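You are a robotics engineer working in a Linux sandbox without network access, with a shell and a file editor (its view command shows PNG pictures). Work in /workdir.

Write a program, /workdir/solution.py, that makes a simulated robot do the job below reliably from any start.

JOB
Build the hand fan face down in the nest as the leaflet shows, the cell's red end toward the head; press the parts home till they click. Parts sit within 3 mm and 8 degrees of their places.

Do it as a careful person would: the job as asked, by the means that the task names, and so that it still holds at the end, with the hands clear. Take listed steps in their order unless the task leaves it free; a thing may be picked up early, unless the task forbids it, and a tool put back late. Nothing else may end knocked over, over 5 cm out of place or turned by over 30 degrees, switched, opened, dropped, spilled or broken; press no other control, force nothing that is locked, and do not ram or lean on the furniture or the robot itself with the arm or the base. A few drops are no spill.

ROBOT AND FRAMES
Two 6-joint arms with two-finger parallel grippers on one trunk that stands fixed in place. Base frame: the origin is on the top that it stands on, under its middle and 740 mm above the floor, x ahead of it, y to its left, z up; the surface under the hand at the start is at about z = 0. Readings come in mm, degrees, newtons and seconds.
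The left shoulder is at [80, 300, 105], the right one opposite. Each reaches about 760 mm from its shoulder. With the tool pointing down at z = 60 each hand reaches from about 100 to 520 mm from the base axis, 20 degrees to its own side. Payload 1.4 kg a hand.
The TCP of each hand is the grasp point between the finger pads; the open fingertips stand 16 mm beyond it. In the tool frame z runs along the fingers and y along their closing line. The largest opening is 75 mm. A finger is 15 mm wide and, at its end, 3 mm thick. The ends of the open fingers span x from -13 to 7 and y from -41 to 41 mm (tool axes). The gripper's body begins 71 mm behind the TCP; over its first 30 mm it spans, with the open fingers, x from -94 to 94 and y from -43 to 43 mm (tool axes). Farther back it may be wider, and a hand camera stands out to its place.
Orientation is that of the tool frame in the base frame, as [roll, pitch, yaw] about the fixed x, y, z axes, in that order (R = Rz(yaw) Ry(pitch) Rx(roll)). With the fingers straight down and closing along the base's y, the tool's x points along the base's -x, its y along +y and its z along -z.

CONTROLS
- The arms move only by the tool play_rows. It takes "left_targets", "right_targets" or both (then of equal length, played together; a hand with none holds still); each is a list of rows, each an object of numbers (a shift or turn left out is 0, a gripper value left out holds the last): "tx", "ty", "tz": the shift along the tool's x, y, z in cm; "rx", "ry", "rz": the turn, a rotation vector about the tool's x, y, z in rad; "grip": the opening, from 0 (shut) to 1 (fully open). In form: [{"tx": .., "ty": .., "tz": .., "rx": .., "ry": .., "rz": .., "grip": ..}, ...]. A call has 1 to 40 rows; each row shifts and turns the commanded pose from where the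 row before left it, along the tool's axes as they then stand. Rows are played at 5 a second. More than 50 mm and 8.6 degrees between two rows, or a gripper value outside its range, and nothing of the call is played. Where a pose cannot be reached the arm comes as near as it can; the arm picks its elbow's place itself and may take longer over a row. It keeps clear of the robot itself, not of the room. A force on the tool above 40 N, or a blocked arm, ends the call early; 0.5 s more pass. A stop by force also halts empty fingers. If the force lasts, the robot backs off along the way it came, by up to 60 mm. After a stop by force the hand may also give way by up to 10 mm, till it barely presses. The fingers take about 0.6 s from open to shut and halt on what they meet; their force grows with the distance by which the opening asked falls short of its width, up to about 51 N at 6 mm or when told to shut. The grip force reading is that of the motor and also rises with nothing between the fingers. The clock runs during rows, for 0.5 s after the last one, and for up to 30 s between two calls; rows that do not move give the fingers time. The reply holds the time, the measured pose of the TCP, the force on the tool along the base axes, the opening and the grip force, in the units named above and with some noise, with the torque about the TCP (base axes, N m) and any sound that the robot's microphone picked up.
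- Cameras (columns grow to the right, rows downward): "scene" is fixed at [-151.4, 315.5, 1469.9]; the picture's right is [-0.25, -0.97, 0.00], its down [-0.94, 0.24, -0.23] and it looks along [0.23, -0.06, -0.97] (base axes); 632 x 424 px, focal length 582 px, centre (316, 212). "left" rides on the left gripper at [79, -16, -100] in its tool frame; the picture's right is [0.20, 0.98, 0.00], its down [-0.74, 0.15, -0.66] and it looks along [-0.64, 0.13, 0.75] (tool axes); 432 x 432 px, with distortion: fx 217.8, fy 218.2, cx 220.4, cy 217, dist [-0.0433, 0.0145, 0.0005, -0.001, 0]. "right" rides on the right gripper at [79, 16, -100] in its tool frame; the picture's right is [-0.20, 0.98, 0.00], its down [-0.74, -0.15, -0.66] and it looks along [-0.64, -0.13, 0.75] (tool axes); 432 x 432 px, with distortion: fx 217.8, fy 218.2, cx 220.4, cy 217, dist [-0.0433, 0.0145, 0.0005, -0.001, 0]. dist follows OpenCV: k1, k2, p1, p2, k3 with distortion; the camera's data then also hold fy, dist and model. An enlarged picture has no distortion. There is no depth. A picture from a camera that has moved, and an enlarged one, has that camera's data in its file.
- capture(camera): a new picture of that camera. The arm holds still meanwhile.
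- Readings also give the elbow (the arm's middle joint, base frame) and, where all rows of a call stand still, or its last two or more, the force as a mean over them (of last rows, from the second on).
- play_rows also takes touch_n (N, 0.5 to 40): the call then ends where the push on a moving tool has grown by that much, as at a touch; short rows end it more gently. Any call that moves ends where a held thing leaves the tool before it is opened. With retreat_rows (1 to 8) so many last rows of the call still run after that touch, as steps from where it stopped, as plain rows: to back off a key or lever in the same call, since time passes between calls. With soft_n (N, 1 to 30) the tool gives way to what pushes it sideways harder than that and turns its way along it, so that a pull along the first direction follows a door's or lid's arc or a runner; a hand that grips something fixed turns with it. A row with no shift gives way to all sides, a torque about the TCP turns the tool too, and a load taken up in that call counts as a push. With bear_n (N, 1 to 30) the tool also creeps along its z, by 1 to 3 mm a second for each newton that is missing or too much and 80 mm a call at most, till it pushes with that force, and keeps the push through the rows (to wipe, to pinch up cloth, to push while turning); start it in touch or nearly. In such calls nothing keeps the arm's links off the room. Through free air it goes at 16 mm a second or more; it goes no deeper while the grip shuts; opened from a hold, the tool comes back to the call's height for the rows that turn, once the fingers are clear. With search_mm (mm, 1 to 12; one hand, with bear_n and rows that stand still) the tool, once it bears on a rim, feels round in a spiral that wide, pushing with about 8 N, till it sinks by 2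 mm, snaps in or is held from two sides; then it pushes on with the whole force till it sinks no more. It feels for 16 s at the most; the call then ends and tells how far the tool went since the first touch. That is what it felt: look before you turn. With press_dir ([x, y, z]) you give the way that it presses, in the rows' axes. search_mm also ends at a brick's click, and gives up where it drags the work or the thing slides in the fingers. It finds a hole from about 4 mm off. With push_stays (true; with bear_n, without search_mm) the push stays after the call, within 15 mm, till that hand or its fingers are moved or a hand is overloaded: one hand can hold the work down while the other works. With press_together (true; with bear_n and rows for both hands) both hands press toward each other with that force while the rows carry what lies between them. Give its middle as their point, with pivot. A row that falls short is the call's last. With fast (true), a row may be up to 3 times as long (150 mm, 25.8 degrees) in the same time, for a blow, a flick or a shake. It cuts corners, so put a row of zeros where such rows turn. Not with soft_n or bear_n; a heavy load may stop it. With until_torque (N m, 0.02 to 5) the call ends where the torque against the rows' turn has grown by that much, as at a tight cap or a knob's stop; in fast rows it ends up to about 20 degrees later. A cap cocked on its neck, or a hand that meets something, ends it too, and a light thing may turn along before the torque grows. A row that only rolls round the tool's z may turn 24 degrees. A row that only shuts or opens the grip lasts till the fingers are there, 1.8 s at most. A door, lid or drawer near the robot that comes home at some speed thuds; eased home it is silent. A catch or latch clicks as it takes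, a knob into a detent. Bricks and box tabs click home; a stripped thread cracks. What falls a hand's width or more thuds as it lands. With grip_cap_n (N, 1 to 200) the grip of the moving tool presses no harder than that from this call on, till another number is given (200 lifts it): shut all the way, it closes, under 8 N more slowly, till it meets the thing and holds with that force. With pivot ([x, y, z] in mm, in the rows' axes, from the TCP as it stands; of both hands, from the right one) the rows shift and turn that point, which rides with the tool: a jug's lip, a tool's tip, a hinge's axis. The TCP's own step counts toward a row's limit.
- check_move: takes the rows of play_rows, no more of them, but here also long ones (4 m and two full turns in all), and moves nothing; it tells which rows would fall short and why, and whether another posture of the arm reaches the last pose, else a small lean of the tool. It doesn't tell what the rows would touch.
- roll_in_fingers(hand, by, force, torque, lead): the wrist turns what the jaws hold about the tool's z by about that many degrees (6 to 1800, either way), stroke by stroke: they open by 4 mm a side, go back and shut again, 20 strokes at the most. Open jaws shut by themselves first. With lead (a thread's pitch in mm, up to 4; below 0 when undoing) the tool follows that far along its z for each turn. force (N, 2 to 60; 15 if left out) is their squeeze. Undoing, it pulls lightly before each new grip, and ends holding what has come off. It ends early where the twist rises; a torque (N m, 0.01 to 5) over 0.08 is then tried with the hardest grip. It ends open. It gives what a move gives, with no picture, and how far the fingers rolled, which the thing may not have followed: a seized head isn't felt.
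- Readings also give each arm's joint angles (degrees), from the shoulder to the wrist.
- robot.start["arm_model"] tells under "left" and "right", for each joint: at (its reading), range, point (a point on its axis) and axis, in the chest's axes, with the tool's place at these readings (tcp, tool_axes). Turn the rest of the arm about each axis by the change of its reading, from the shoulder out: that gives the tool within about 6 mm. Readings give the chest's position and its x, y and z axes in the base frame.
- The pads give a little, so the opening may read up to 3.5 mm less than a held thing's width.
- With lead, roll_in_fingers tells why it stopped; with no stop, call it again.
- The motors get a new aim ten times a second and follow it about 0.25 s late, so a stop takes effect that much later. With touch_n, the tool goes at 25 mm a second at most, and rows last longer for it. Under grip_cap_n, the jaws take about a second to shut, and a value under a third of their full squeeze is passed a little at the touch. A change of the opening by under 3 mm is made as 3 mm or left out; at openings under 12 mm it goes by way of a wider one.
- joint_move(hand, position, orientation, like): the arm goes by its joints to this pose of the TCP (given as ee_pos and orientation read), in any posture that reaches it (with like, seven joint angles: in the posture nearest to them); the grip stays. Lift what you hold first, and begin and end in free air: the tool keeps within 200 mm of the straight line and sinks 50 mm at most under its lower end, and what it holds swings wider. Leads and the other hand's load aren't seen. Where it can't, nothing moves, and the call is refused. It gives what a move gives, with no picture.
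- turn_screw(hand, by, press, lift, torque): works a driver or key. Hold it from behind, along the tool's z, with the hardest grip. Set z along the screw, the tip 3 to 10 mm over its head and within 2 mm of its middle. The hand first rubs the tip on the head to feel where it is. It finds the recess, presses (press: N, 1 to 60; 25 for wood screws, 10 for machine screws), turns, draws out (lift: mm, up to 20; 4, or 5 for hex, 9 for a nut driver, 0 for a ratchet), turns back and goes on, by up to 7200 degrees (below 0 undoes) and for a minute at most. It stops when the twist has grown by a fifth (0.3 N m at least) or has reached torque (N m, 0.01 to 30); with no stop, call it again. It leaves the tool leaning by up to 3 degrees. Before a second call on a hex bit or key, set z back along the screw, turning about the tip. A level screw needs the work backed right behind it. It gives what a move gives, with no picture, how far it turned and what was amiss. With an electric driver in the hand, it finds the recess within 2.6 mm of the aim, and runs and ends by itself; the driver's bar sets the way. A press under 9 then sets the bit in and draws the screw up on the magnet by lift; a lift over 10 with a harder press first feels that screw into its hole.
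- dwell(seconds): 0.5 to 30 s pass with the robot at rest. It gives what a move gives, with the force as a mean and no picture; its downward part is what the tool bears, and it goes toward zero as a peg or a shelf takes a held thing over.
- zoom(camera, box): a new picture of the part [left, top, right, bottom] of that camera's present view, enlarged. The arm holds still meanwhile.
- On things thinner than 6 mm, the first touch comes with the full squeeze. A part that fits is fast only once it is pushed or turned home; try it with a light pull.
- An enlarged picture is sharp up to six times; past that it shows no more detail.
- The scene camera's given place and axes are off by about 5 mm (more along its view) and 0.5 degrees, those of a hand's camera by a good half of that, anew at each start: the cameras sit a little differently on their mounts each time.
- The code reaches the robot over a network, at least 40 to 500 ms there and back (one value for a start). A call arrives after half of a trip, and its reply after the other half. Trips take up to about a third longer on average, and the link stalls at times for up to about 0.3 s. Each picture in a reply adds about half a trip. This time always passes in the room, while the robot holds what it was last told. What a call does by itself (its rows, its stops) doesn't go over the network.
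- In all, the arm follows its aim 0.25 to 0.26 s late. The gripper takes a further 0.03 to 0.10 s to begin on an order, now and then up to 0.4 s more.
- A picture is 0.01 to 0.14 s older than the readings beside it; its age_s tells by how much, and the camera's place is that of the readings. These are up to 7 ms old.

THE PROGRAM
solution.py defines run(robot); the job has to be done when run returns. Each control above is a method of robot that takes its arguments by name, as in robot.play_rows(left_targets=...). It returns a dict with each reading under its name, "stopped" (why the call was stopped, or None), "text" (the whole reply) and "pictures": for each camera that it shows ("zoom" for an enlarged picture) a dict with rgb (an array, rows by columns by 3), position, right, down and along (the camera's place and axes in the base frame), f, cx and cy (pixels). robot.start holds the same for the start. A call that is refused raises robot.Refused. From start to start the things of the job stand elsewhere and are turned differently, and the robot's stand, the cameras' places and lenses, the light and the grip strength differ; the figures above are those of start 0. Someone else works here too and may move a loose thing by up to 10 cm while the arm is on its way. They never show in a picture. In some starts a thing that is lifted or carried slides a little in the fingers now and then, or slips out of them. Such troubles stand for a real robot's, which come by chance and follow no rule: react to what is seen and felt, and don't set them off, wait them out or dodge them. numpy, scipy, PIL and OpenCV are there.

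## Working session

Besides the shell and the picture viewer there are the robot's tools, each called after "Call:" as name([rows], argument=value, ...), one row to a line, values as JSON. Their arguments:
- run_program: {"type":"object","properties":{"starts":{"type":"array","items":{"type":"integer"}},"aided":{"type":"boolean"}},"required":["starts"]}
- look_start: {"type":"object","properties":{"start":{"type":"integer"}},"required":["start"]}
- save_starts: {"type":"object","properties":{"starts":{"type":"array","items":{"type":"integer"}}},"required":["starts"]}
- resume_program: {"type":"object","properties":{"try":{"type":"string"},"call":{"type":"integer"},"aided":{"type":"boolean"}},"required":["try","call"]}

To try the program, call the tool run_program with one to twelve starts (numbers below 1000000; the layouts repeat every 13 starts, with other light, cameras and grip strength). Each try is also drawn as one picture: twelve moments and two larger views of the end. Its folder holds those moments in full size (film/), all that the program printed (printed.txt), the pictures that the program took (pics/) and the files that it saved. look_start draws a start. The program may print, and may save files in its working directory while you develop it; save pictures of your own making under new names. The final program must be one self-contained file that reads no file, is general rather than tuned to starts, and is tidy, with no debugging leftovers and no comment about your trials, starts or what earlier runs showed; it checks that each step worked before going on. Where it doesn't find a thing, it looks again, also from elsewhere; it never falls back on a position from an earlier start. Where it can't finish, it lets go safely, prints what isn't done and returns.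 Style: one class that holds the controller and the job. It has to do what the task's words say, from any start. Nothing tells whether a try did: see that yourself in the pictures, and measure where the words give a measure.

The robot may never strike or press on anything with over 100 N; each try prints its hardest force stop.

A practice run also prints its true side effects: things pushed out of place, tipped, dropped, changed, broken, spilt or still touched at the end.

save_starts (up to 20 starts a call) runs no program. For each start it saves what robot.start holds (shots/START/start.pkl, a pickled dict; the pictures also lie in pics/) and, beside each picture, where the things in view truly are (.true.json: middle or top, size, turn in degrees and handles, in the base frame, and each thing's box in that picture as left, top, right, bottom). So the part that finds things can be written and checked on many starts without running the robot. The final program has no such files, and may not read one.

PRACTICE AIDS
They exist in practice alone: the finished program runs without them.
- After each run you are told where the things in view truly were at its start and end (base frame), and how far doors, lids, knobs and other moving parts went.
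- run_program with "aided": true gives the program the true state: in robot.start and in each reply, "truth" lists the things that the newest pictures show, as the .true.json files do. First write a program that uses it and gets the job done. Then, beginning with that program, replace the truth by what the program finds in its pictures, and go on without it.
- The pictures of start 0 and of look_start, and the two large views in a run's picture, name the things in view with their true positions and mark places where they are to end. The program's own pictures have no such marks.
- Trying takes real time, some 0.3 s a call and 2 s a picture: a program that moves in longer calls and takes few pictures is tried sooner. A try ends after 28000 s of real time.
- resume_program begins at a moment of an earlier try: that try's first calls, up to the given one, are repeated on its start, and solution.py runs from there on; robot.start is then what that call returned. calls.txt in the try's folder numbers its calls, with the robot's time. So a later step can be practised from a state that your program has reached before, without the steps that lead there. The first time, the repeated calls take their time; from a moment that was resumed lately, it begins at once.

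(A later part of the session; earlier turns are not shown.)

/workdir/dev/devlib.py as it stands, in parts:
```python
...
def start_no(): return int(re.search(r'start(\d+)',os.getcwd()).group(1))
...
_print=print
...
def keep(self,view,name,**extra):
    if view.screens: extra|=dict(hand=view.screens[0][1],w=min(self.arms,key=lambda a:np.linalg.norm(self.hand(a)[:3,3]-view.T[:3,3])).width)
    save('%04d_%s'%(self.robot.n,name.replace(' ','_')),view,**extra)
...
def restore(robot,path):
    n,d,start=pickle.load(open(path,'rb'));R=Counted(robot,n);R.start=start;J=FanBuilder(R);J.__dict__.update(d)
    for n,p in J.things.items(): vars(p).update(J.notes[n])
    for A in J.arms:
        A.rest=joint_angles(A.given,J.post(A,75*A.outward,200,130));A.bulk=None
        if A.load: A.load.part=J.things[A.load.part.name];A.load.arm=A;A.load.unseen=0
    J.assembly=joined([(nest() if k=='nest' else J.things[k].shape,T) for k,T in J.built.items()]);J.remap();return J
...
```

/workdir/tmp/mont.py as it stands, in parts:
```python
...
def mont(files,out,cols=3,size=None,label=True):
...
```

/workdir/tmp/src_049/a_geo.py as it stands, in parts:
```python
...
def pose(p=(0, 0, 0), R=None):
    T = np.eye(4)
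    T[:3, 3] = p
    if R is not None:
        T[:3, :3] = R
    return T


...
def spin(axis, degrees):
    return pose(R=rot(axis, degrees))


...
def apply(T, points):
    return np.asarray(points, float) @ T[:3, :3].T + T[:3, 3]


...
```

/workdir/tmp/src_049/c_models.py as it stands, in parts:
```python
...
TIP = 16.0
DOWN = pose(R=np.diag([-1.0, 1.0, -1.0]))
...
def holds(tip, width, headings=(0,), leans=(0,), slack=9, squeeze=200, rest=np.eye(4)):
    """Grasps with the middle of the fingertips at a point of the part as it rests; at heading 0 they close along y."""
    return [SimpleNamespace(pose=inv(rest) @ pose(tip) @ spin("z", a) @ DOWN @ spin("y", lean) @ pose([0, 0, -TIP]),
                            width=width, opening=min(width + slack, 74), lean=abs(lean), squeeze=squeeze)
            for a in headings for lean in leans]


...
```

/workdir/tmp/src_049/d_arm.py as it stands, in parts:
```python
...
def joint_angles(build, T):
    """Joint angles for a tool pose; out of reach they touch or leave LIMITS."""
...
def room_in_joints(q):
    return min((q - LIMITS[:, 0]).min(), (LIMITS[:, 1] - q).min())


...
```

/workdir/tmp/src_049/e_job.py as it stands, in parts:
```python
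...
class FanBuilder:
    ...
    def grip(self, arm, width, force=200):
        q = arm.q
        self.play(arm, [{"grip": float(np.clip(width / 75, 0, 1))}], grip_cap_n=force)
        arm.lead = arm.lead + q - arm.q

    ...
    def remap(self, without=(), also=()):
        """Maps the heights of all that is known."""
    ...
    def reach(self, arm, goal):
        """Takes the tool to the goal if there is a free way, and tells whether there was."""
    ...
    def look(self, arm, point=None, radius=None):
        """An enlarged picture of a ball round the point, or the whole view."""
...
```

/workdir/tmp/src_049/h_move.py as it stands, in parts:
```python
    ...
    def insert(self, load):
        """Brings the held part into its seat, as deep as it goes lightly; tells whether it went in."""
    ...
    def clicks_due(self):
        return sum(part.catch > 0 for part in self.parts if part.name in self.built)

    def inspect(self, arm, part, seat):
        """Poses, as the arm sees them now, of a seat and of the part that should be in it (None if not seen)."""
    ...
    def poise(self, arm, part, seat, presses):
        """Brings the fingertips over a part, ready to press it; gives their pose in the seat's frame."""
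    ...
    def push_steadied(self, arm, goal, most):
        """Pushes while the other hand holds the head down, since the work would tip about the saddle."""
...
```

```bash
cd /workdir && cat src/b_vis.py
```

```text
def solid(meshes, plain=()):
    """Meshes joined into one shape, with the edges that a camera can see; those of plain meshes are left out."""
    marked, meshes = len(meshes), [*meshes, *plain]
    starts = np.cumsum([0] + [len(V) for V, _ in meshes])
    V = np.vstack([V for V, _ in meshes])
    F = np.vstack([F + s for (_, F), s in zip(meshes, starts)])
    a, b, c = V[F].transpose(1, 0, 2)
    normal = unit(np.cross(b - a, c - a))
    sides = np.sort(F[:, [0, 1, 1, 2, 2, 0]].reshape(-1, 2), axis=1)
    order = np.lexsort(sides.T)
    edges, beside = sides[order[::2]], order.reshape(-1, 2) // 3
    bend = np.abs((normal[beside[:, 0]] * normal[beside[:, 1]]).sum(1))
    keep = (bend < 0.99995) & (edges[:, 0] < starts[marked])
    return SimpleNamespace(V=V, F=F, normal=normal, edges=edges[keep], beside=beside[keep], sharp=bend[keep] < 0.93,
                           gleam=0)


def joined(items):
    """One shape made of (shape, pose) pairs."""
    vertices, faces = (np.cumsum([0] + [len(getattr(shape, key)) for shape, _ in items]) for key in "VF")
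    pieces = [(apply(T, s.V), s.F + v, s.normal @ T[:3, :3].T, s.edges + v, s.beside + f, s.sharp)
              for (s, T), v, f in zip(items, vertices, faces)]
    names = "V", "F", "normal", "edges", "beside", "sharp"
    return SimpleNamespace(gleam=0, **{name: np.concatenate(piece) for name, piece in zip(names, zip(*pieces))})


def facing(shape, eye):
    return ((eye - shape.V[shape.F[:, 0]]) * shape.normal).sum(1) > 0


def hides(shape, eye, points):
    """Which of the points lie behind the shape as seen from the eye."""
    a, b, c = (shape.V[shape.F[facing(shape, eye)]] - eye).transpose(1, 0, 2)
    volume = (a * np.cross(b, c)).sum(1)[:, None]
    rays = (points - eye).astype(np.float32)
    u, v, w = (rays @ (np.cross(p, q) / volume).T.astype(np.float32) for p, q in ((b, c), (c, a), (a, b)))
    beyond = 1 + 0.25 / np.linalg.norm(rays, axis=1, keepdims=True)
    return ((np.minimum(np.minimum(u, v), w) > 0) & (u + v + w > beyond)).any(1)


def outline(shape, eye, count):
    """Evenly spread points on the visible edges, as edge numbers and shares of their length."""
    front = facing(shape, eye)[shape.beside]
    seen = np.flatnonzero((front[:, 0] != front[:, 1]) | (shape.sharp & front[:, 0]))
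    a, b = shape.V[shape.edges[seen]].transpose(1, 0, 2)
    length = np.linalg.norm(np.cross(b - a, unit(a - eye)), axis=1) + 1e-6
    ends = np.cumsum(length)
    marks = (np.arange(count) + 0.5) * ends[-1] / count
    k = np.searchsorted(ends, marks)
    edge, share = seen[k], 1 - (ends[k] - marks) / length[k]
    free = ~hides(shape, eye, on_edges(shape, edge, share)[0])
    return edge[free], share[free]


def on_edges(shape, edge, share):
    a, b = shape.V[shape.edges[edge]].transpose(1, 0, 2)
    return a + share[:, None] * (b - a), unit(b - a)


# ---------------------------------------------------------------- pictures


def camera_pose(picture):
    axes = np.c_[picture["right"], picture["down"], picture["along"]]
    return pose(picture["position"], Rotation.from_matrix(axes).as_matrix())


def as_view(picture, T):
    """A picture without distortion, taken from the camera pose T."""
    rgb = picture["rgb"]
    return SimpleNamespace(T=T, rgb=rgb, f=picture["f"], c=np.array([picture["cx"], picture["cy"]]) - 0.5,
                           size=np.array(rgb.shape[1::-1]), smooth=cv2.GaussianBlur(np.float32(rgb), (0, 0), 0.7),
                           screens=[], responses={}, ignored=np.zeros(rgb.shape[:2], np.float32))


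def project(view, points):
    X = apply(inv(view.T), points)
    return view.c + view.f * X[..., :2] / np.maximum(X[..., 2:], 1)


def inside(view, uv, margin=3):
    return ((uv > margin) & (uv < view.size - 1 - margin)).all(-1)


def ground(view, uv, height=0):
    """Where the rays through these pixels meet a level plane."""
    rays = np.insert((np.asarray(uv) - view.c) / view.f, 2, 1, axis=-1) @ view.T[:3, :3].T
    return view.T[:3, 3] + rays * (height - view.T[2, 3]) / np.minimum(rays[..., 2:], -1e-3)


def sample(image, uv):
    uv = np.float32(uv)
    return cv2.remap(image, uv[..., 0], uv[..., 1], cv2.INTER_LINEAR, borderMode=cv2.BORDER_REPLICATE)


def pixels_per_mm(view, point):
    return view.f / max(apply(inv(view.T), point)[2], 1)


def unscreened(view, X, screens=()):
    """Which points are in the picture and behind none of the (shape, pose) screens."""
    uv = project(view, X).clip(-9, 9999)
    keep = inside(view, uv) & (sample(view.ignored, uv[None])[0] < 0.5 if len(X) else True)
    for screen, S in [*view.screens, *screens]:
        keep[keep] = ~hides(screen, apply(inv(S), view.T[:3, 3]), apply(inv(S), X[keep]))
    return keep


def visible(view, shape, T, screens, count):
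    edge, share = outline(shape, apply(inv(T), view.T[:3, 3]), count)
    keep = unscreened(view, apply(T, on_edges(shape, edge, share)[0]), screens)
    return edge[keep], share[keep]


def silhouette(view, shape, T):
    """Mask of the pixels that the shape covers."""
    mask = np.zeros(view.size[::-1], np.uint8)
    corners = apply(T, shape.V)[shape.F[facing(shape, apply(inv(T), view.T[:3, 3]))]]
    corners = corners[(apply(inv(view.T), corners)[..., 2] > 5).all(1)]
    for triangle in np.rint(project(view, corners)).astype(np.int32):
        cv2.fillConvexPoly(mask, triangle, 1)
    return mask


def ignoring(view, things):
    """The view with the edges of these (shape, pose) pairs left out of all fits."""
    ignored = np.zeros_like(view.ignored)
    for shape, T in things:
        X = apply(T, on_edges(shape, *visible(view, shape, T, (), 5000))[0])
        for u, v in np.rint(project(view, X)).astype(int):
            cv2.circle(ignored, (u, v), 2, 1, -1)
    return SimpleNamespace(**{**vars(view), "ignored": ignored, "responses": {}})


def green(view, clearly=0.07):
    r, g, b = view.smooth.transpose(2, 0, 1)
    return ((g - r) / (g + r + 10) > clearly) & (g > 0.95 * b)


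def screened(view):
    """Mask of the pixels that the view's own hand covers."""
    mask = np.zeros(view.size[::-1], np.uint8)
    for shape, T in view.screens:
        mask |= silhouette(view, shape, T)
    return mask


def red(r, g, b):
    return r - max(g, b) > 0.1 * (r + g + b + 30)


def pale(r, g, b):
    return min(r, g, b) > 85


def tinted(view, part, T):
    """Whether a part at T shows the colour that marks it."""
    if part.tint is None:
        return True
    test, *points = part.tint
    colours = sample(view.smooth, project(view, apply(T, points))[None])[0]
    return sum(test(*colour) for colour in colours) > len(points) / 2


def lines(view, X, along):
    """Pixels of edge points and the normals of the edges there."""
    uv = project(view, X)
    t = unit(project(view, X + 0.1 * along) - uv)
    return uv, np.stack([-t[..., 1], t[..., 0]], -1)


def match(view, uv, normal, spread, gleam):
    """Offset along the normal to the likeliest colour step for each edge point, and how much it counts.

    With a gleam (pixels) it seeks the middle of a bright line of that half width instead."""
    reach = int(2.5 * (spread + gleam)) + 4
    s = np.arange(-reach, reach + 1)
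    line = uv[:, None] + s[:, None] * normal[:, None]
    side = normal[:, None, ::-1] * [1.5, -1.5]
    colour = sum(sample(view.smooth, line + k * side) for k in (-1, 0, 1)) / 3
    if gleam:
        g = -0.5 * gleam ** 2 * ndimage.gaussian_filter1d(colour[..., 0], gleam, order=2, mode="nearest")[:, 1:-1]
    else:
        g = np.linalg.norm(colour[:, 2:] - colour[:, :-2], axis=2) / 2
    a, b, c = g[:, :-2], g[:, 1:-1], g[:, 2:]
    at = s[2:-2] + np.clip(0.5 * (a - c) / np.minimum(a - 2 * b + c, -1e-6), -0.5, 0.5)
    faint = np.minimum(2.5 + 0.045 * colour[:, 2:-2].mean(2), 8)
    weight = ((b > a) & (b >= c) & (b > 2)) * b / (b + faint) * np.exp(-0.5 * (at / spread) ** 2)
    best = np.arange(len(uv)), weight.argmax(1)
    return at[best], weight[best]


def slopes(view, X, normal, centre):
    """How far edge points move along their normals (pixels) for a shift and a turn about the centre."""
    Y = apply(inv(view.T), X)
    g = np.c_[normal, -(normal * Y[:, :2]).sum(1) / Y[:, 2]] * view.f / Y[:, 2:] @ view.T[:3, :3].T
    return np.c_[g, np.cross(X - centre, g)]


def responses(view, shrink):
    """For eight directions, how clearly an edge of that direction passes each pixel of a smaller copy."""
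    if shrink not in view.responses:
        small = cv2.resize(view.smooth, None, fx=1 / shrink, fy=1 / shrink, interpolation=cv2.INTER_AREA)
        gx, gy = (cv2.Sobel(small, cv2.CV_32F, *d, scale=1 / 8) for d in ((1, 0), (0, 1)))
        g = [np.linalg.norm(gx * np.float32(np.cos(a)) + gy * np.float32(np.sin(a)), axis=2)
             for a in np.arange(8) * np.pi / 8]
        heed = 1 - 0.7 * cv2.resize(view.ignored, small.shape[1::-1], interpolation=cv2.INTER_AREA)
        view.responses[shrink] = [cv2.GaussianBlur(heed * (g[k] - g[k - 4]).clip(0) / (g[k] + 6), (0, 0), 0.8)
                                  for k in range(8)]
    return view.responses[shrink]


def search(view, shape, poses, radius, cell, screens=(), keep=4):
    """The best fitting few of the poses, each shifted level by up to the radius."""
    scale = pixels_per_mm(view, poses[0][:3, 3])
    shrink = max(1, round(cell * scale))
    n = int(min(radius * scale / shrink + 1, 150))
    maps = [cv2.copyMakeBorder(m, n, n, n, n, cv2.BORDER_CONSTANT, value=float(m.mean()))
            for m in responses(view, shrink)]
    found = []
    for T in poses:
        X, along = on_edges(shape, *visible(view, shape, T, screens, 350))
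        if len(X) < 15:
            continue
        X = apply(T, X)
        uv, normal = lines(view, X, along @ T[:3, :3].T)
        kinds = np.round(np.arctan2(normal[:, 1], normal[:, 0]) * 8 / np.pi).astype(int) % 8
        cells = np.clip((uv + 0.5) / shrink, 0, np.array(maps[0].shape[::-1]) - 2 * n - 1).astype(int)
        score = sum(maps[k][v:v + 2 * n + 1, u:u + 2 * n + 1] for k, (u, v) in zip(kinds, cells)) / (len(X) + 10)
        middle = X.mean(0)
        for _ in range(2):
            _, best, _, at = cv2.minMaxLoc(score)
            cv2.circle(score, at, 3, 0, -1)
            shift = ground(view, project(view, middle) + (np.array(at) - n) * shrink, middle[2]) - middle
            found.append((best, pose(shift) @ T))
    return [T for _, T in sorted(found, key=lambda f: -f[0])[:keep]]


def spread_of(sigma, axes=np.eye(4)):
    """Covariance for deviations given in mm and degrees along and about the axes of a pose."""
    R = np.kron(np.eye(2), axes[:3, :3])
    return R @ np.diag(np.r_[sigma[:3], np.radians(sigma[3:])] ** 2) @ R.T


def fit(sights, T, sigma, reach, screens=(), expected=None, count=700, bloom=0.05):
    """Pose that lays each (view, shape) pair's edges on its picture, from up to reach (mm) off.

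    It is held to the expected pose by sigma. Edges may all lie wide or narrow by the bloom (mm), so size alone
    does not settle the distance. Gives the pose T, its covariance (spread), the share of the edges that were met,
    and as gain the length of edge that was met beyond chance."""
    expected = T if expected is None else expected
    firm = np.linalg.inv(spread_of(sigma) if np.ndim(sigma) == 1 else sigma)
    view, shape = sights[0]
    widest = max(reach * pixels_per_mm(view, apply(T, shape.V.mean(0))), 2)
    for spread in np.geomspace(widest, 1.2, 2 + int(np.log(widest / 1.2) / 0.5)):
        marks = [(view, shape, *on_edges(shape, *visible(view, shape, T, screens, count))) for view, shape in sights]
        marks = [m for m in marks if len(m[2]) > 5]
        if not marks:
            return SimpleNamespace(T=T, met=0.0, gain=0.0, spread=np.linalg.inv(firm))
        for _ in range(3):
            H, b, met, gain = np.pad(firm, (0, 1)), np.append(firm @ offset(T, expected), 0), [], 0
            H[6, 6] = (bloom + 0.2 * sights[0][1].gleam) ** -2
            for view, shape, X, along in marks:
                X, scale = apply(T, X), pixels_per_mm(view, T[:3, 3])
                uv, normal = lines(view, X, along @ T[:3, :3].T)
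                away, weight = match(view, uv, normal, spread, shape.gleam * scale)
                J, arms = slopes(view, X, normal, T[:3, 3]), X - X.mean(0)
                J = np.c_[J, (J[:, :3] * arms).sum(1) / np.linalg.norm(arms, axis=1).mean()]
                met.append(weight)
                gain += (weight - 0.25).sum() * np.median(np.linalg.norm(np.diff(uv, axis=0), axis=1)) / scale
                weight = weight / (spread ** 2 + 2 * away ** 2) * 250 / count
                H += J.T @ (J * weight[:, None])
                b += J.T @ (away * weight)
            T = nudged(T, np.linalg.solve(H, b)[:6])
    met = np.concatenate(met)
    return SimpleNamespace(T=T, met=met.sum() / (len(met) + 10), gain=gain, spread=np.linalg.inv(H)[:6, :6])


def best_fit(view, shape, guesses, *args, **more):
    """The best of the fits that begin at the guesses."""
    fits = [fit([(view, shape)], T, *args, **more) for T in guesses]
    return max(fits, key=lambda f: f.gain, default=SimpleNamespace(T=None, met=0.0, gain=-np.inf))


def likelier(usual, unusual, margin):
    """The usual fit, unless the unusual one explains the picture clearly better."""
    better = unusual.met > max(0.4, usual.met + margin) and unusual.gain > 1.2 * max(usual.gain, 0) + 3
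    return unusual if better else usual


def at_height(view, part, T, height):
    """The pose T moved along the line of sight till it has the given height."""
    ray = apply(T, part.middle) - view.T[:3, 3]
    return pose(ray * (height - T[2, 3]) / ray[2]) @ T
```

```bash
cd /workdir && ls runs/049_start40/ov | grep -i loop; ls runs/049_start41/ov | grep -i loop | head; ls runs/049_start37/ov | grep -i loop | head -5; cat tmp/mont.py
```

```text
0604_hover_wire_loop.jpg
0606_hover_wire_loop.jpg
0615_lowered_wire_loop.jpg
0621_placed_wire_loop.jpg
0644_placed_wire_loop.jpg
0669_placed_wire_loop.jpg
0616_hover_wire_loop.jpg
0618_hover_wire_loop.jpg
0626_lowered_wire_loop.jpg
0632_placed_wire_loop.jpg
0650_hover_wire_loop.jpg
0652_hover_wire_loop.jpg
0664_lowered_wire_loop.jpg
0670_placed_wire_loop.jpg
0695_placed_wire_loop.jpg
0721_placed_wire_loop.jpg
0625_hover_wire_loop.jpg
0627_hover_wire_loop.jpg
0633_lowered_wire_loop.jpg
0639_placed_wire_loop.jpg
0666_placed_wire_loop.jpg
import sys,numpy as np,cv2
def mont(files,out,cols=3,size=None,label=True):
    a=[]
    for f in files:
        im=cv2.imread(f) if isinstance(f,str) else f
        if size: im=cv2.resize(im,(int(im.shape[1]*size/im.shape[0]),size),interpolation=cv2.INTER_CUBIC if size>im.shape[0] else cv2.INTER_AREA)
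        if label and isinstance(f,str): cv2.putText(im,f.split('/')[-1][:-4],(3,14),0,.45,(0,255,255),1)
        a.append(im)
    H=max(i.shape[0] for i in a);W=max(i.shape[1] for i in a)
    rows=(len(a)+cols-1)//cols
    o=np.zeros((rows*H,cols*W,3),np.uint8)
    for k,i in enumerate(a): o[k//cols*H:k//cols*H+i.shape[0],k%cols*W:k%cols*W+i.shape[1]]=i
    cv2.imwrite(out,o)
if __name__=='__main__':
    mont(sys.argv[4:],sys.argv[1],int(sys.argv[2]),int(sys.argv[3]) or None)
```

```bash
cd /workdir && python3 tmp/mont.py tmp/m.png 3 432 runs/049_start40/my/0644_placed_wire_loop.png runs/049_start40/my/0669_placed_wire_loop.png runs/049_start41/my/0632_placed_wire_loop.png runs/049_start37/my/0639_placed_wire_loop.png runs/049_start37/my/0666_placed_wire_loop.png runs/049_start38/my/$(ls runs/049_start38/my | grep "placed_wire.*png" | head -1)
```

```text
(no output)
```

View /workdir/tmp/m.png

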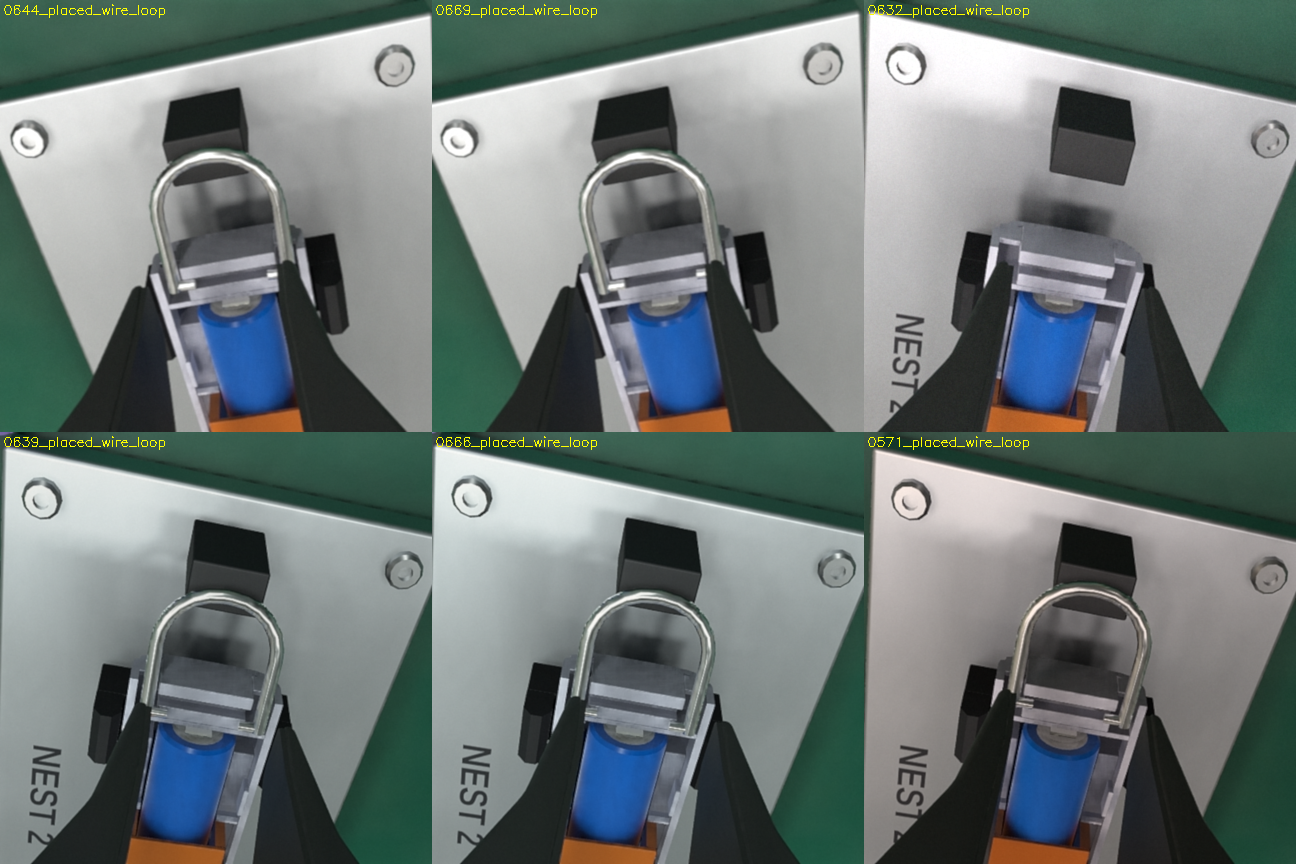

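```bash
cd /workdir && ls runs/049_start41 | head -40; awk '/built cell clamp/{f=1} /built wire loop/{f=0} f' runs/049_start41/log.txt | grep -v settle | head -40 | cut -c1-170; grep -n "def wire" -A12 src/a_geo.py
```

```text
calls.txt
cp_0051_ready.pk
cp_0106_surveyed.pk
cp_0140_over_front_housing.pk
cp_0163_built_front_housing.pk
cp_0179_over_cooler_tile.pk
cp_0200_built_cooler_tile.pk
cp_0215_over_heat_sink.pk
cp_0239_built_heat_sink.pk
cp_0295_over_motor.pk
cp_0322_built_motor.pk
cp_0336_over_rotor.pk
cp_0365_built_rotor.pk
cp_0402_over_frame.pk
cp_0435_built_frame.pk
cp_0449_over_driver_board.pk
cp_0486_built_driver_board.pk
cp_0522_over_cell.pk
cp_0550_built_cell.pk
cp_0561_over_cell_clamp.pk
cp_0604_built_cell_clamp.pk
cp_0615_over_wire_loop.pk
cp_0632_trouble.pk
cp_0649_over_wire_loop.pk
cp_0755_over_wire_loop.pk
cp_0861_over_wire_loop.pk
cp_0965_over_wire_loop.pk
cp_1068_over_wire_loop.pk
cp_1186_over_wire_loop.pk
cp_1308_over_wire_loop.pk
film
film.png
log.txt
my
ov
pics
printed.txt
solution.py
== checkpoint 604 built cell clamp t 1541 cpu 91
plan wire loop left direct 0.72 15
  sight [-1.51  0.64  0.02 -0.27  0.18 -0.1 ] 0.63 r 141.72 free z 0.93
  grip 27.4 28.6 off [ 0.55 -0.33 -0.21] [ 0.56 -0.42 -0.31]
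  in hand [ 1.02 -0.34 -0.27 -0.25 10.23  0.01] 0.4 14.21 0.55 27.5 SLID
== checkpoint 615 over wire loop t 1559 cpu 93
  in hand [ 0.03 -0.02  0.03 -0.02 -0.09  0.  ] 0.33 7.93 0.39 12.97 
  nest [-0.5  -0.4  -0.42  0.02  0.02 -0.13] 0.51
  work [-0.31  0.05 -0.05 -0.    0.   -0.09] 0.44
  in hand [ 0.02 -0.03  0.03 -0.03 -0.08  0.01] 0.4 14.04 0.4 13.18 
  nest [-0.08 -0.63 -0.37  0.01  0.01 -0.18] 0.52
  work [-0.17 -0.01 -0.03 -0.    0.01 -0.05] 0.42
  start [0.39 0.94 6.31] dipped [-0.09 -0.31  3.47]
  slid [0.21 0.22 3.18]
  lowered [0.21 0.22 3.18] [-1.2  1.4  6.7]
  nest [ 0.28 -0.48 -0.14  0.01 -0.01 -0.07] 0.47
  work [ 0.09 -0.01  0.   -0.    0.    0.01] 0.37
  visual gap [-0.42 -0.07  2.8 ] encoder [0.2  0.05 3.2 ] yaw -1.2 0.29
  nest [ 0.03 -0.54 -0.1   0.02 -0.01 -0.11] 0.5
  work [ 0.12 -0.02  0.01  0.    0.   -0.1 ] 0.38
  placed [ 0.41  0.01 -1.22 -0.25  0.13 -0.67] 0.03 -43.91 0.2 -8.13 
TROUBLE the wire loop is not in its seat
== checkpoint 632 trouble t 1597 cpu 97
doubt [202.61 171.88   8.  ] 50
  blob [136.52 154.09   8.  ] 21.3
    wire loop 0.69 0.99 1.00 z0.0
found wire loop [135.88 155.81   0.  ] 111 2.19
plan wire loop left direct 0.87 0
  sight [ 2.15 -1.7  -0.08  0.02  0.17 -0.45] 0.6 r 165.44 free z 0.7
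  grip 27.4 28.6 off [ 0.13  0.24 -0.18] [ 0.43 -0.46 -0.61]
  in hand [-1.21 -0.03 -0.08  0.04  0.39  0.12] 0.59 31.26 0.58 29.57 
== checkpoint 649 over wire loop t 1630 cpu 100
  in hand [-0.16 -0.09 -0.08 -0.15  0.17  0.11] 0.5 22.39 0.33 7.87 
  nest [ 0.47 -0.49 -0.28 -0.    0.01  0.01] 0.51
  work [-0.32  0.01 -0.04  0.   -0.   -0.03] 0.47
  in hand [ 0.09 -0.01  0.07  0.   -0.15 -0.07] 0.55 27.0 0.55 27.19 
  nest [ 0.11 -0.6  -0.3  -0.01  0.02 -0.03] 0.51
  work [-0.22  0.01 -0.04 -0.    0.   -0.02] 0.46
  start [1.06 0.18 6.5 ] dipped [-0.51 -0.53  2.95]
  slid [ 0.   -0.67  2.93]
131:def wire(path):
132-    """A hair-thin mesh along a level path."""
133-    path = np.array(path, float)
134-    side = np.cross(unit(np.gradient(path, axis=0)), [0, 0, 1])
135-    a = np.arange(4)[:, None] * np.pi / 2
136-    return loft([p + 0.1 * (np.cos(a) * s + np.sin(a) * [0, 0, 1]) for p, s in zip(path, side)])
137-
138-
139-def moved(mesh, T):
140-    return apply(T, mesh[0]), mesh[1]
141-
142-
143-def repeated(meshes, times):
```

```bash
cd /workdir && cat > tmp/c.py <<'E'
import cv2,glob,sys
sys.path.insert(0,'tmp')
from mont import mont
o=[]
for s in (37,38,39,40,42,43,44,45,46,47,48):
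    f=sorted(glob.glob('runs/049_start%d/my/*placed_wire_loop.png'%s))[0]
    im=cv2.imread(f)[120:340,110:330]
    im=cv2.resize(im,(400,400),interpolation=cv2.INTER_CUBIC);cv2.putText(im,str(s),(5,20),0,.7,(0,255,255),2);o.append(im)
mont(o,'tmp/m.png',4)
E
python3 tmp/c.py
```

```text
(no output)
```

View /workdir/tmp/m.png

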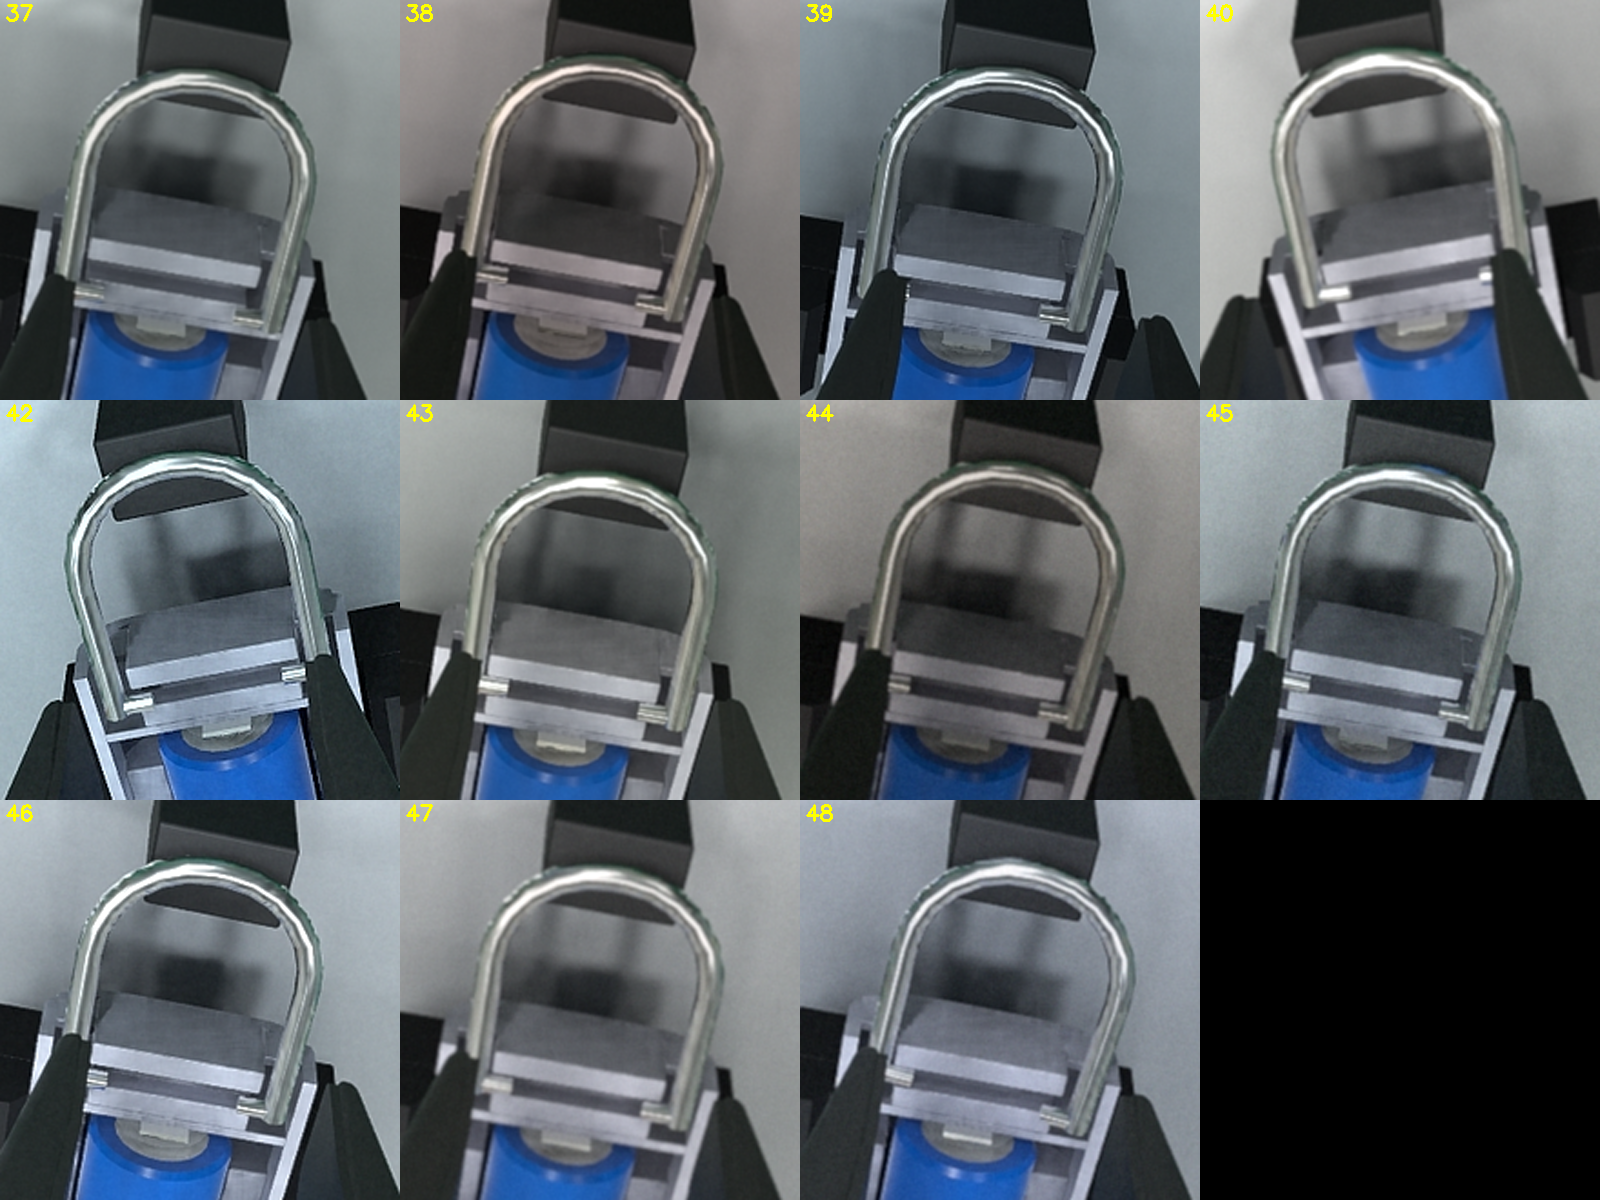

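```bash
cd /workdir && cat > tmp/ly.py <<'E'
import glob
def views(J,arm,seat,tag):
    J.grip(arm,70)
    for k,a in enumerate((0,90,270,180)):
        T=seat@pose([0,15,35])@spin('z',a+90)@DOWN@pose([-10,0,-TIP])
        if room_in_joints(joint_angles(arm.build,T))>2 and J.reach(arm,T):
            v=J.look(arm,apply(seat,[0,12,2]),20);J.keep(v,'%s_%d'%(tag,a),seat=seat)
def run(robot):
    n=start_no();J=restore(robot,sorted(glob.glob('/workdir/runs/039_start%d/cp_*over_wire_loop.pk'%n))[0])
    arm,H=J.arms;way=arm.load;part=way.part
    J.insert(way);press=J.poise(arm,part,way.seat,part.presses[0]);seat,T=J.inspect(arm,part,way.seat)
    J.remap(also=[(part.shape,seat)])
    views(J,arm,seat,'before')
    hold=holds((0,12,3.5),23,(90,270))
    press=J.poise(arm,part,way.seat,hold);seat,T=J.inspect(arm,part,way.seat)
    J.push_steadied(arm,seat@pose([0,0,1])@press,29)
    _print('click',J.clicks>J.clicks_due())
    views(J,arm,seat,'after')
E
./mk tmp/ly.py
```

```text
built
```

Call:
resume_program(try="039_start26", call=562)

```text
start 26: the program crashed; ended at 746 s after 18 calls; force stops 0; side effects: none; picture: runs/052_start26/film.png
truly, at the start (base frame, mm): front housing middle [170.0, 53.0, 13.0], turned 150.0 degrees; ceramic cooler tile middle [232.0, 416.0, 16.0], turned -123.0 degrees; round grille middle [347.0, -78.0, 6.0], turned -148.0 degrees; copper heat sink middle [240.0, 85.0, 5.0], turned -90.0 degrees; small motor middle [113.0, 460.0, 8.0], turned 155.0 degrees; small rotor middle [300.0, 564.0, 8.0], turned 158.0 degrees; bare frame middle [156.0, 598.0, 9.0], turned 15.0 degrees; driver board middle [204.0, 374.0, 19.0], turned -123.0 degrees; banded cell middle [186.0, -61.0, 9.0], turned -150.0 degrees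; cell clamp middle [383.0, 266.0, 6.0], turned -99.0 degrees; open back shell middle [348.0, 109.0, 17.0], turned 19.0 degrees; trim ring middle [9.0, 130.0, 5.0], turned -63.0 degrees; hand fan leaflet middle [548.0, 235.0, 133.0], turned -87.0 degrees; carton of trim rings middle [549.0, -295.0, 55.0], turned -88.0 degrees; parts pallet middle [204.0, 374.0, 8.0], turned -123.0 degrees; carton of rotors middle [543.0, -105.0, 85.0], turned -89.0 degrees
truly, at the end (base frame, mm): round grille middle [347.0, -78.0, 6.0], turned -148.0 degrees; bare frame middle [231.0, 225.0, 32.0], turned -90.0 degrees; banded cell middle [196.0, 225.0, 34.0], turned -91.0 degrees; cell clamp middle [197.0, 225.0, 39.0], turned 91.0 degrees; wire loop middle [143.0, 225.0, 35.0], turned -90.0 degrees; open back shell middle [348.0, 109.0, 17.0], turned 19.0 degrees; trim ring middle [9.0, 130.0, 5.0], turned -63.0 degrees; parts pallet middle [204.0, 374.0, 8.0], turned -123.0 degrees; hand fan leaflet middle [548.0, 235.0, 133.0], turned -87.0 degrees; carton of drums middle [543.0, -525.0, 55.0], turned -92.0 degrees
Traceback (most recent call last):
  File "solution.py", line 2120, in run
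    views(J,arm,seat,'before')
    ~~~~~^^^^^^^^^^^^^^^^^^^^^
  File "solution.py", line 2113, in views
    if room_in_joints(joint_angles(arm.build,T))>2 and J.reach(arm,T):
                                                       ~~~~~~~^^^^^^^
  File "solution.py", line 1114, in reach
    raise RuntimeError("the %s arm was stopped on its way" % arm.side)
RuntimeError: the left arm was stopped on its way
```

```bash
cd /workdir && grep -v settle runs/052_start26/log.txt | tail -8 | cut -c1-300; ls runs/052_start26/my; cat src/d_arm.py
```

```text
  lowered [-0.34 -1.07  1.9 ] [-0.2 -0.1  4. ]
  nest [ 0.24  0.86  0.02 -0.01  0.02  0.01] 0.53
  work [ 0.04  0.06 -0.   -0.    0.   -0.  ] 0.44
  visual gap [-2.1   0.01  1.98] encoder [-1.86  0.47  1.74] yaw 0.4 0.31
  nest [ 0.14 -0.25 -0.32  0.02 -0.01  0.13] 0.48
  work [-0.09  0.04 -0.01 -0.    0.   -0.1 ] 0.61
  placed [0.25 0.15 1.85 0.19 0.54 0.22] 0.41 34.38 0.33 18.25 
  #579  left hand out of reach, approached as far as the arm can: row 17 (row 17: the arm would meet the robot's body; short by 4.0 mm and 1.0 degrees)
0564_hover_wire_loop.json
0564_hover_wire_loop.png
0566_hover_wire_loop.json
0566_hover_wire_loop.png
0569_lowered_wire_loop.json
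0569_lowered_wire_loop.png
0575_placed_wire_loop.json
0575_placed_wire_loop.png
0578_before_0.json
0578_before_0.png


# ---------------------------------------------------------------- the arms

SHOULDER = (20.0, 105.0)
LINKS = np.array([264.0, 252.25, 74.0])
ELBOW_SET = 13.76
WRIST_TO_TCP = np.array([44.0, 0.0, 166.3])
LIMITS = np.array([(-148, 148), (-88, 118), (22, 175), (-88, 88), (-88, 88), (-118, 118)], float)
FRICTION = np.array([0.21, 0.55, 0.5, 0.31, 0.41, 0.37])
BACKLASH = np.array([0.15, 0, 0, 0.05, 0.05, 0])
STIFFNESS = np.array([80, 80, 80, 10, 10, 10]) * 1000 * (np.pi / 180) ** 2


def arm_chain(build, q):
    """Shoulder, elbow, wrist pitch joint and wrist centre for the joint angles q.

    The build tells where the arm stands and how the tool sits on its flange."""
    pitch = np.radians([q[1], q[1] + q[2] - ELBOW_SET, q[1] + q[2] + q[3]])
    out = np.cumsum([SHOULDER[0], *LINKS * np.sin(pitch)])
    up = np.cumsum([SHOULDER[1], *LINKS * np.cos(pitch)])
    return apply(build.stand, np.array([out * np.cos(np.radians(q[0])), out * np.sin(np.radians(q[0])), up]).T)


def tool_pose(build, q):
    a = np.radians(q)
    R = build.stand[:3, :3] @ turn([0, 0, a[0]]) @ turn([0, a[1:4].sum(), 0]) @ turn([a[4], 0, 0]) @ turn([0, 0, a[5]])
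    return pose(arm_chain(build, q)[-1] + R @ WRIST_TO_TCP, R) @ build.flange


def joint_angles(build, T):
    """Joint angles for a tool pose; out of reach they touch or leave LIMITS."""
    T = inv(build.stand) @ T @ inv(build.flange)
    x, y, z = T[:3, 3] - T[:3, :3] @ WRIST_TO_TCP
    swing = np.arctan2(y, x)
    M = turn([0, 0, -swing]) @ T[:3, :3]
    pitch = np.arctan2(M[0, 2], M[2, 2]) % (2 * np.pi)
    out, up = np.hypot(x, y) - SHOULDER[0] - LINKS[2] * np.sin(pitch), z - SHOULDER[1] - LINKS[2] * np.cos(pitch)
    a, b = LINKS[:2]
    bend = np.arccos(min(max((out ** 2 + up ** 2 - a ** 2 - b ** 2) / (2 * a * b), -1), 1))
    bend = max(bend, np.radians(LIMITS[2, 0] - ELBOW_SET))
    shoulder = np.arctan2(out, up) - np.arctan2(b * np.sin(bend), a + b * np.cos(bend))
    elbow = bend + np.radians(ELBOW_SET)
    return np.degrees([swing, shoulder, elbow, pitch - shoulder - elbow, -np.arcsin(min(max(M[1, 2], -1), 1)),
                       np.arctan2(M[1, 0], M[1, 1])])


def jacobian(build, q, point):
    """How a point that rides with the tool moves for a degree of each joint."""
    local = apply(inv(tool_pose(build, q)), point)
    return np.array([apply(tool_pose(build, q + d), local) - point for d in np.eye(6) / 100]).T * 100


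def room_in_joints(q):
    return min((q - LIMITS[:, 0]).min(), (LIMITS[:, 1] - q).min())


def straight(A, B, step, turn_step=6.0):
    """Poses from A (left out) to B along a straight line."""
    d = offset(A, B)
    n = int(max(np.linalg.norm(d[:3]) / step, np.degrees(np.linalg.norm(d[3:])) / turn_step)) + 1
    return [nudged(A, d * k / n) for k in range(1, n + 1)]


def grid(xs, ys, zs):
    return np.stack(np.meshgrid(xs, ys, zs), -1).reshape(-1, 3)


def finger_points():
    """Points on one finger, with its inner face at y = 0."""
    points = []
    for d in (0, 1.5, 3, 5, 7, 9, 12, 15, 19, 23, 28, 34, 41, 50, 58, 67, 76):
        back, inner, outer = (np.interp(d, FINGER[:, 0], FINGER[:, k]) for k in (1, 2, 3))
        back = min(back, -6.3 - 0.94 * d)
        points.append(grid(np.linspace(back, 6.5, 9 + (d > 8) * 5), np.linspace(inner, outer, 3), [TIP - d]))
    return np.vstack(points)


FINGER_POINTS = finger_points()
BALL = unit(np.array([p for p in grid(*[(-1, -0.4, 0.4, 1)] * 3) if np.abs(p).max() == 1]))
HAND_POINTS = np.vstack([grid([20, 40, 58, 79, 100], [-36, -12, 12, 36], [-84, -125]),
                         *[BALL * 38 + [-44, 0, z] for z in (-125, -166)]])
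BODY_POINTS = grid(np.linspace(-94, 8, 8), np.linspace(-1, 1, 9), [-60, -95])


def both_fingers(width, every=1):
    points = FINGER_POINTS[::every] + [0, width / 2, 0]
    return np.vstack([points, points * [1, -1, 1]])


def arm_points(build, q, T, width):
    """Points on the hand's body, the wrist and the forearm."""
    _, elbow, pitch_joint, wrist = arm_chain(build, q)
    outward = np.cross(pitch_joint - wrist, [np.sin(np.radians(q[0])), -np.cos(np.radians(q[0])), 0]) / LINKS[2]
    balls = [wrist + 45 * outward, pitch_joint, *[pitch_joint + (elbow - pitch_joint) * s for s in (0.25, 0.5)]]
    body = BODY_POINTS * [1, max(45, width / 2 + 28), 1]
    return np.vstack([apply(T, HAND_POINTS), apply(T, body), *[BALL * 42 + p for p in balls]])


def room_from_arm(arm, q, points):
    """How far points are from the limit that the robot keeps round an arm's foot and upper arm."""
    foot = np.linalg.norm((np.abs(points - [*arm.base, 0]) - [8.5, 84, 46.5]).clip(0), axis=1) - 26
    shoulder, elbow = arm_chain(arm.build, q)[:2]
    share = ((points - shoulder) @ (elbow - shoulder) / LINKS[0] ** 2).clip(0, 1)
    return np.minimum(foot, np.linalg.norm(points - shoulder - share[:, None] * (elbow - shoulder), axis=1) - 47)


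def room_from_self(arm, q, T, width):
    """How far the hand and its camera are from that limit of their own arm."""
    body = grid([-94, -64, -35, -6], [-44, 0, 44], [-60, -95])
    points = apply(T, np.vstack([both_fingers(width, 4), body, [77.5, -16 * arm.outward, -115]]))
    room = room_from_arm(arm, q, points)
    return min(room[:-1].min(), room[-1] - 17)


# ---------------------------------------------------------------- the bench as a map of heights

MAP_CORNER, MAP_SIZE = np.array([-300, -850]), (1000, 1700)
MAT_CELL = 4
TALL = 400.0


def cells(points):
    """Map rows and columns of points."""
    index = np.clip(np.rint(points[..., :2] - MAP_CORNER).astype(int), 0, np.array(MAP_SIZE) - 1)
    return index[..., 0], index[..., 1]


def round_kernel(radius):
    return cv2.getStructuringElement(cv2.MORPH_ELLIPSE, (2 * radius + 1,) * 2)


def paint_heights(heights, shape, T):
    corners = apply(T, shape.V)[shape.F[shape.normal @ T[2, :3] > 0.02]]
    layer = np.full_like(heights, -1)
    tops = corners[..., 2].max(1)
    pixels = np.rint((corners[..., :2] - MAP_CORNER)[..., ::-1] * 8).astype(np.int32)
    for k in np.argsort(tops):
        cv2.fillConvexPoly(layer, pixels[k], float(tops[k]), cv2.LINE_8, 3)
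    np.maximum(heights, layer, out=heights)


def headroom(heights, points):
    return (points[:, 2] - heights[cells(points)]).min()


def landed(view, part, T, heights):
    """The pose T moved along the line of sight till the part lies on what is under it."""
    below = cv2.erode(heights.clip(0), round_kernel(1))
    poses = [at_height(view, part, T, T[2, 3] + lift) for lift in np.arange(-8, 8.1, 0.25)]
    return min(poses, key=lambda P: abs(headroom(below, apply(P, part.shape.V))))


def widened(heights):
    """The map as it is and with everything on it widened, by margin."""
    maps = {0: heights, 1: cv2.dilate(heights, round_kernel(1)), 3: cv2.dilate(heights, round_kernel(3))}
    for narrow, wide in ((3, 6), (6, 12), (12, 21)):
        maps[wide] = cv2.dilate(maps[narrow], round_kernel(3), iterations=(wide - narrow) // 3)
    return maps


def mat_points():
    x, y = np.meshgrid(*[np.arange(0, n, MAT_CELL) + c for n, c in zip(MAP_SIZE, MAP_CORNER)], indexing="ij")
    return np.stack([x, y, 0 * x], -1)


def behind_mat(mat, paper, least):
    """Heights beyond the last green seen in each lane: there the cartons stand, and the leaflet that leans back."""
    patches, _ = ndimage.label(ndimage.binary_opening(mat, np.ones((2, 3))))
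    mat = (np.bincount(patches.ravel())[patches] > 400) & (patches > 0)
    rows = np.arange(len(mat))[:, None]
    bulky = ndimage.grey_opening(~mat & (rows * MAT_CELL > least - MAP_CORNER[0]), 110 // MAT_CELL)
    last = ((mat & ~np.logical_or.accumulate(bulky)) * rows).max(0)
    last = ndimage.grey_opening(ndimage.grey_closing(last, 80 // MAT_CELL), 130 // MAT_CELL)
    strip = np.take_along_axis(paper, np.minimum(last + np.arange(1, 6)[:, None], len(mat) - 1), 0).sum(0) > 0
    leaflet = ndimage.binary_erosion(ndimage.binary_opening(ndimage.binary_closing(strip, np.ones(5)), np.ones(60)),
                                     np.ones(9))
    depth = np.arange(MAP_SIZE[0])[:, None] - np.maximum(last * MAT_CELL, least - MAP_CORNER[0]).repeat(MAT_CELL)
    return np.where(depth > 0, np.where(leaflet.repeat(MAT_CELL), np.minimum(15 + 2.8 * depth, TALL), TALL), -1)
```

```bash
cd /workdir && ls runs/049_start37/cp_*over_wire* && cat > tmp/ly.py <<'E'
import glob
def views(J,arm,seat,tag):
    J.grip(arm,70)
    for k,a in enumerate((0,90,270,180)):
        T=seat@pose([0,15,35])@spin('z',a+90)@DOWN@pose([-10,0,-TIP])
        try:
          if room_in_joints(joint_angles(arm.build,T))>2 and J.reach(arm,T):
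            v=J.look(arm,apply(seat,[0,12,2]),20);J.keep(v,'%s_%d'%(tag,a),seat=seat)
        except RuntimeError as e: _print(e)
def run(robot):
    n=start_no();J=restore(robot,sorted(glob.glob('/workdir/runs/049_start%d/cp_*over_wire_loop.pk'%n))[0])
    arm=[A for A in J.arms if A.load][0];way=arm.load;part=way.part
    J.insert(way);press=J.poise(arm,part,way.seat,part.presses[0]);seat,T=J.inspect(arm,part,way.seat)
    J.remap(also=[(part.shape,seat)])
    views(J,arm,seat,'before')
    hold=holds((0,12,3.5),23,(90,270))
    press=J.poise(arm,part,way.seat,hold);seat,T=J.inspect(arm,part,way.seat)
    J.push_steadied(arm,seat@pose([0,0,1])@press,29)
    _print('click',J.clicks>J.clicks_due())
    views(J,arm,seat,'after')
E
./mk tmp/ly.py
```

```text
runs/049_start37/cp_0624_over_wire_loop.pk
built
```

Call:
resume_program(try="049_start37", call=624)

```text
start 37: the program ran to its end; ended at 961 s after 57 calls; force stops 0; side effects: none; picture: runs/053_start37/film.png
truly, at the start (base frame, mm): front housing middle [439.0, 216.0, 13.0], turned -7.0 degrees; round grille middle [135.0, 9.0, 6.0], turned -172.0 degrees; copper heat sink middle [246.0, 263.0, 5.0], turned -56.0 degrees; small motor middle [120.0, 234.0, 8.0], turned -175.0 degrees; small rotor middle [280.0, 344.0, 8.0], turned 137.0 degrees; bare frame middle [382.0, 417.0, 9.0], turned 7.0 degrees; driver board middle [187.0, 377.0, 19.0], turned -88.0 degrees; banded cell middle [332.0, 264.0, 9.0], turned 24.0 degrees; cell clamp middle [211.0, -151.0, 6.0], turned -110.0 degrees; wire loop middle [188.0, 327.0, 16.0], turned -88.0 degrees; open back shell middle [389.0, 43.0, 17.0], turned -13.0 degrees; trim ring middle [139.0, 114.0, 5.0], turned -117.0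 degrees; carton of trim rings middle [599.0, -345.0, 55.0], turned -88.0 degrees; hand fan leaflet middle [604.0, 189.0, 133.0], turned -87.0 degrees; carton of rotors middle [593.0, -155.0, 85.0], turned -89.0 degrees; parts pallet middle [187.0, 377.0, 8.0], turned -88.0 degrees
truly, at the end (base frame, mm): front housing middle [332.0, 175.0, 23.0], turned -89.0 degrees; round grille middle [135.0, 9.0, 6.0], turned -172.0 degrees; small rotor middle [332.0, 175.0, 46.0], turned 134.0 degrees; bare frame middle [281.0, 175.0, 32.0], turned -90.0 degrees; banded cell middle [246.0, 175.0, 34.0], turned -90.0 degrees; wire loop middle [195.0, 175.0, 35.0], turned -90.0 degrees; open back shell middle [389.0, 43.0, 17.0], turned -13.0 degrees; trim ring middle [139.0, 114.0, 5.0], turned -117.0 degrees; parts pallet middle [187.0, 376.0, 8.0], turned -88.0 degrees; hand fan leaflet middle [604.0, 189.0, 133.0], turned -87.0 degrees
click False
```

```bash
cd /workdir && grep -v settle runs/053_start37/log.txt | cut -c1-200; python3 tmp/mont.py tmp/m.png 4 400 runs/053_start37/my/*before*.png runs/053_start37/my/*after*.png
```

```text
== checkpoint 625 over wire loop t 863 cpu 1
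  in hand [0. 0. 0. 0. 0. 0.] 0.32 6.58 0.34 8.91 
  nest [-0.11 -0.33 -0.65  0.05  0.03 -0.09] 0.49
  work [-0.08 -0.12 -0.02 -0.    0.    0.02] 0.4
  in hand [ 0.02 -0.07  0.04 -0.08 -0.13  0.  ] 0.42 15.72 0.4 14.11 
  nest [-0.04 -0.82 -0.33  0.04  0.   -0.13] 0.52
  work [-0.13 -0.11 -0.02 -0.    0.    0.08] 0.43
  start [0.59 0.89 5.87] dipped [-0.07  0.29  3.27]
  slid [0.08 0.55 2.98]
  lowered [0.08 0.55 2.98] [1.1 1.7 6. ]
  nest [-0.05 -0.35  0.2   0.01 -0.01 -0.11] 0.47
  work [ 0.16 -0.06  0.01 -0.    0.   -0.06] 0.39
  visual gap [ 0.18 -0.57  2.41] encoder [ 0.39 -0.05  2.93] yaw -0.3 0.35
  nest [-0.28 -0.73  0.1   0.05 -0.   -0.12] 0.47
  work [ 0.12 -0.12  0.01  0.   -0.   -0.01] 0.38
  placed [0.36 0.23 3.25 0.17 0.75 0.25] 0.28 6.14 0.32 16.81 
  nest [-0.16 -0.41  0.02  0.05 -0.01 -0.11] 0.48
  work [ 0.2  -0.24  0.02  0.   -0.   -0.03] 0.41
  placed [ 0.39  1.46  3.11  9.92 -3.08 -0.85] 0.3 12.46 0.45 48.56 ASKEW
  steady [ 0.08 -0.6   0.2 ] [-2.3 -1.6  6.9] [ 45.44  54.54  52.81  44.55 -47.42  13.17]
  push 29 [-1.92  2.21 -3.56] [ 0.3  0.2 30.8]
```

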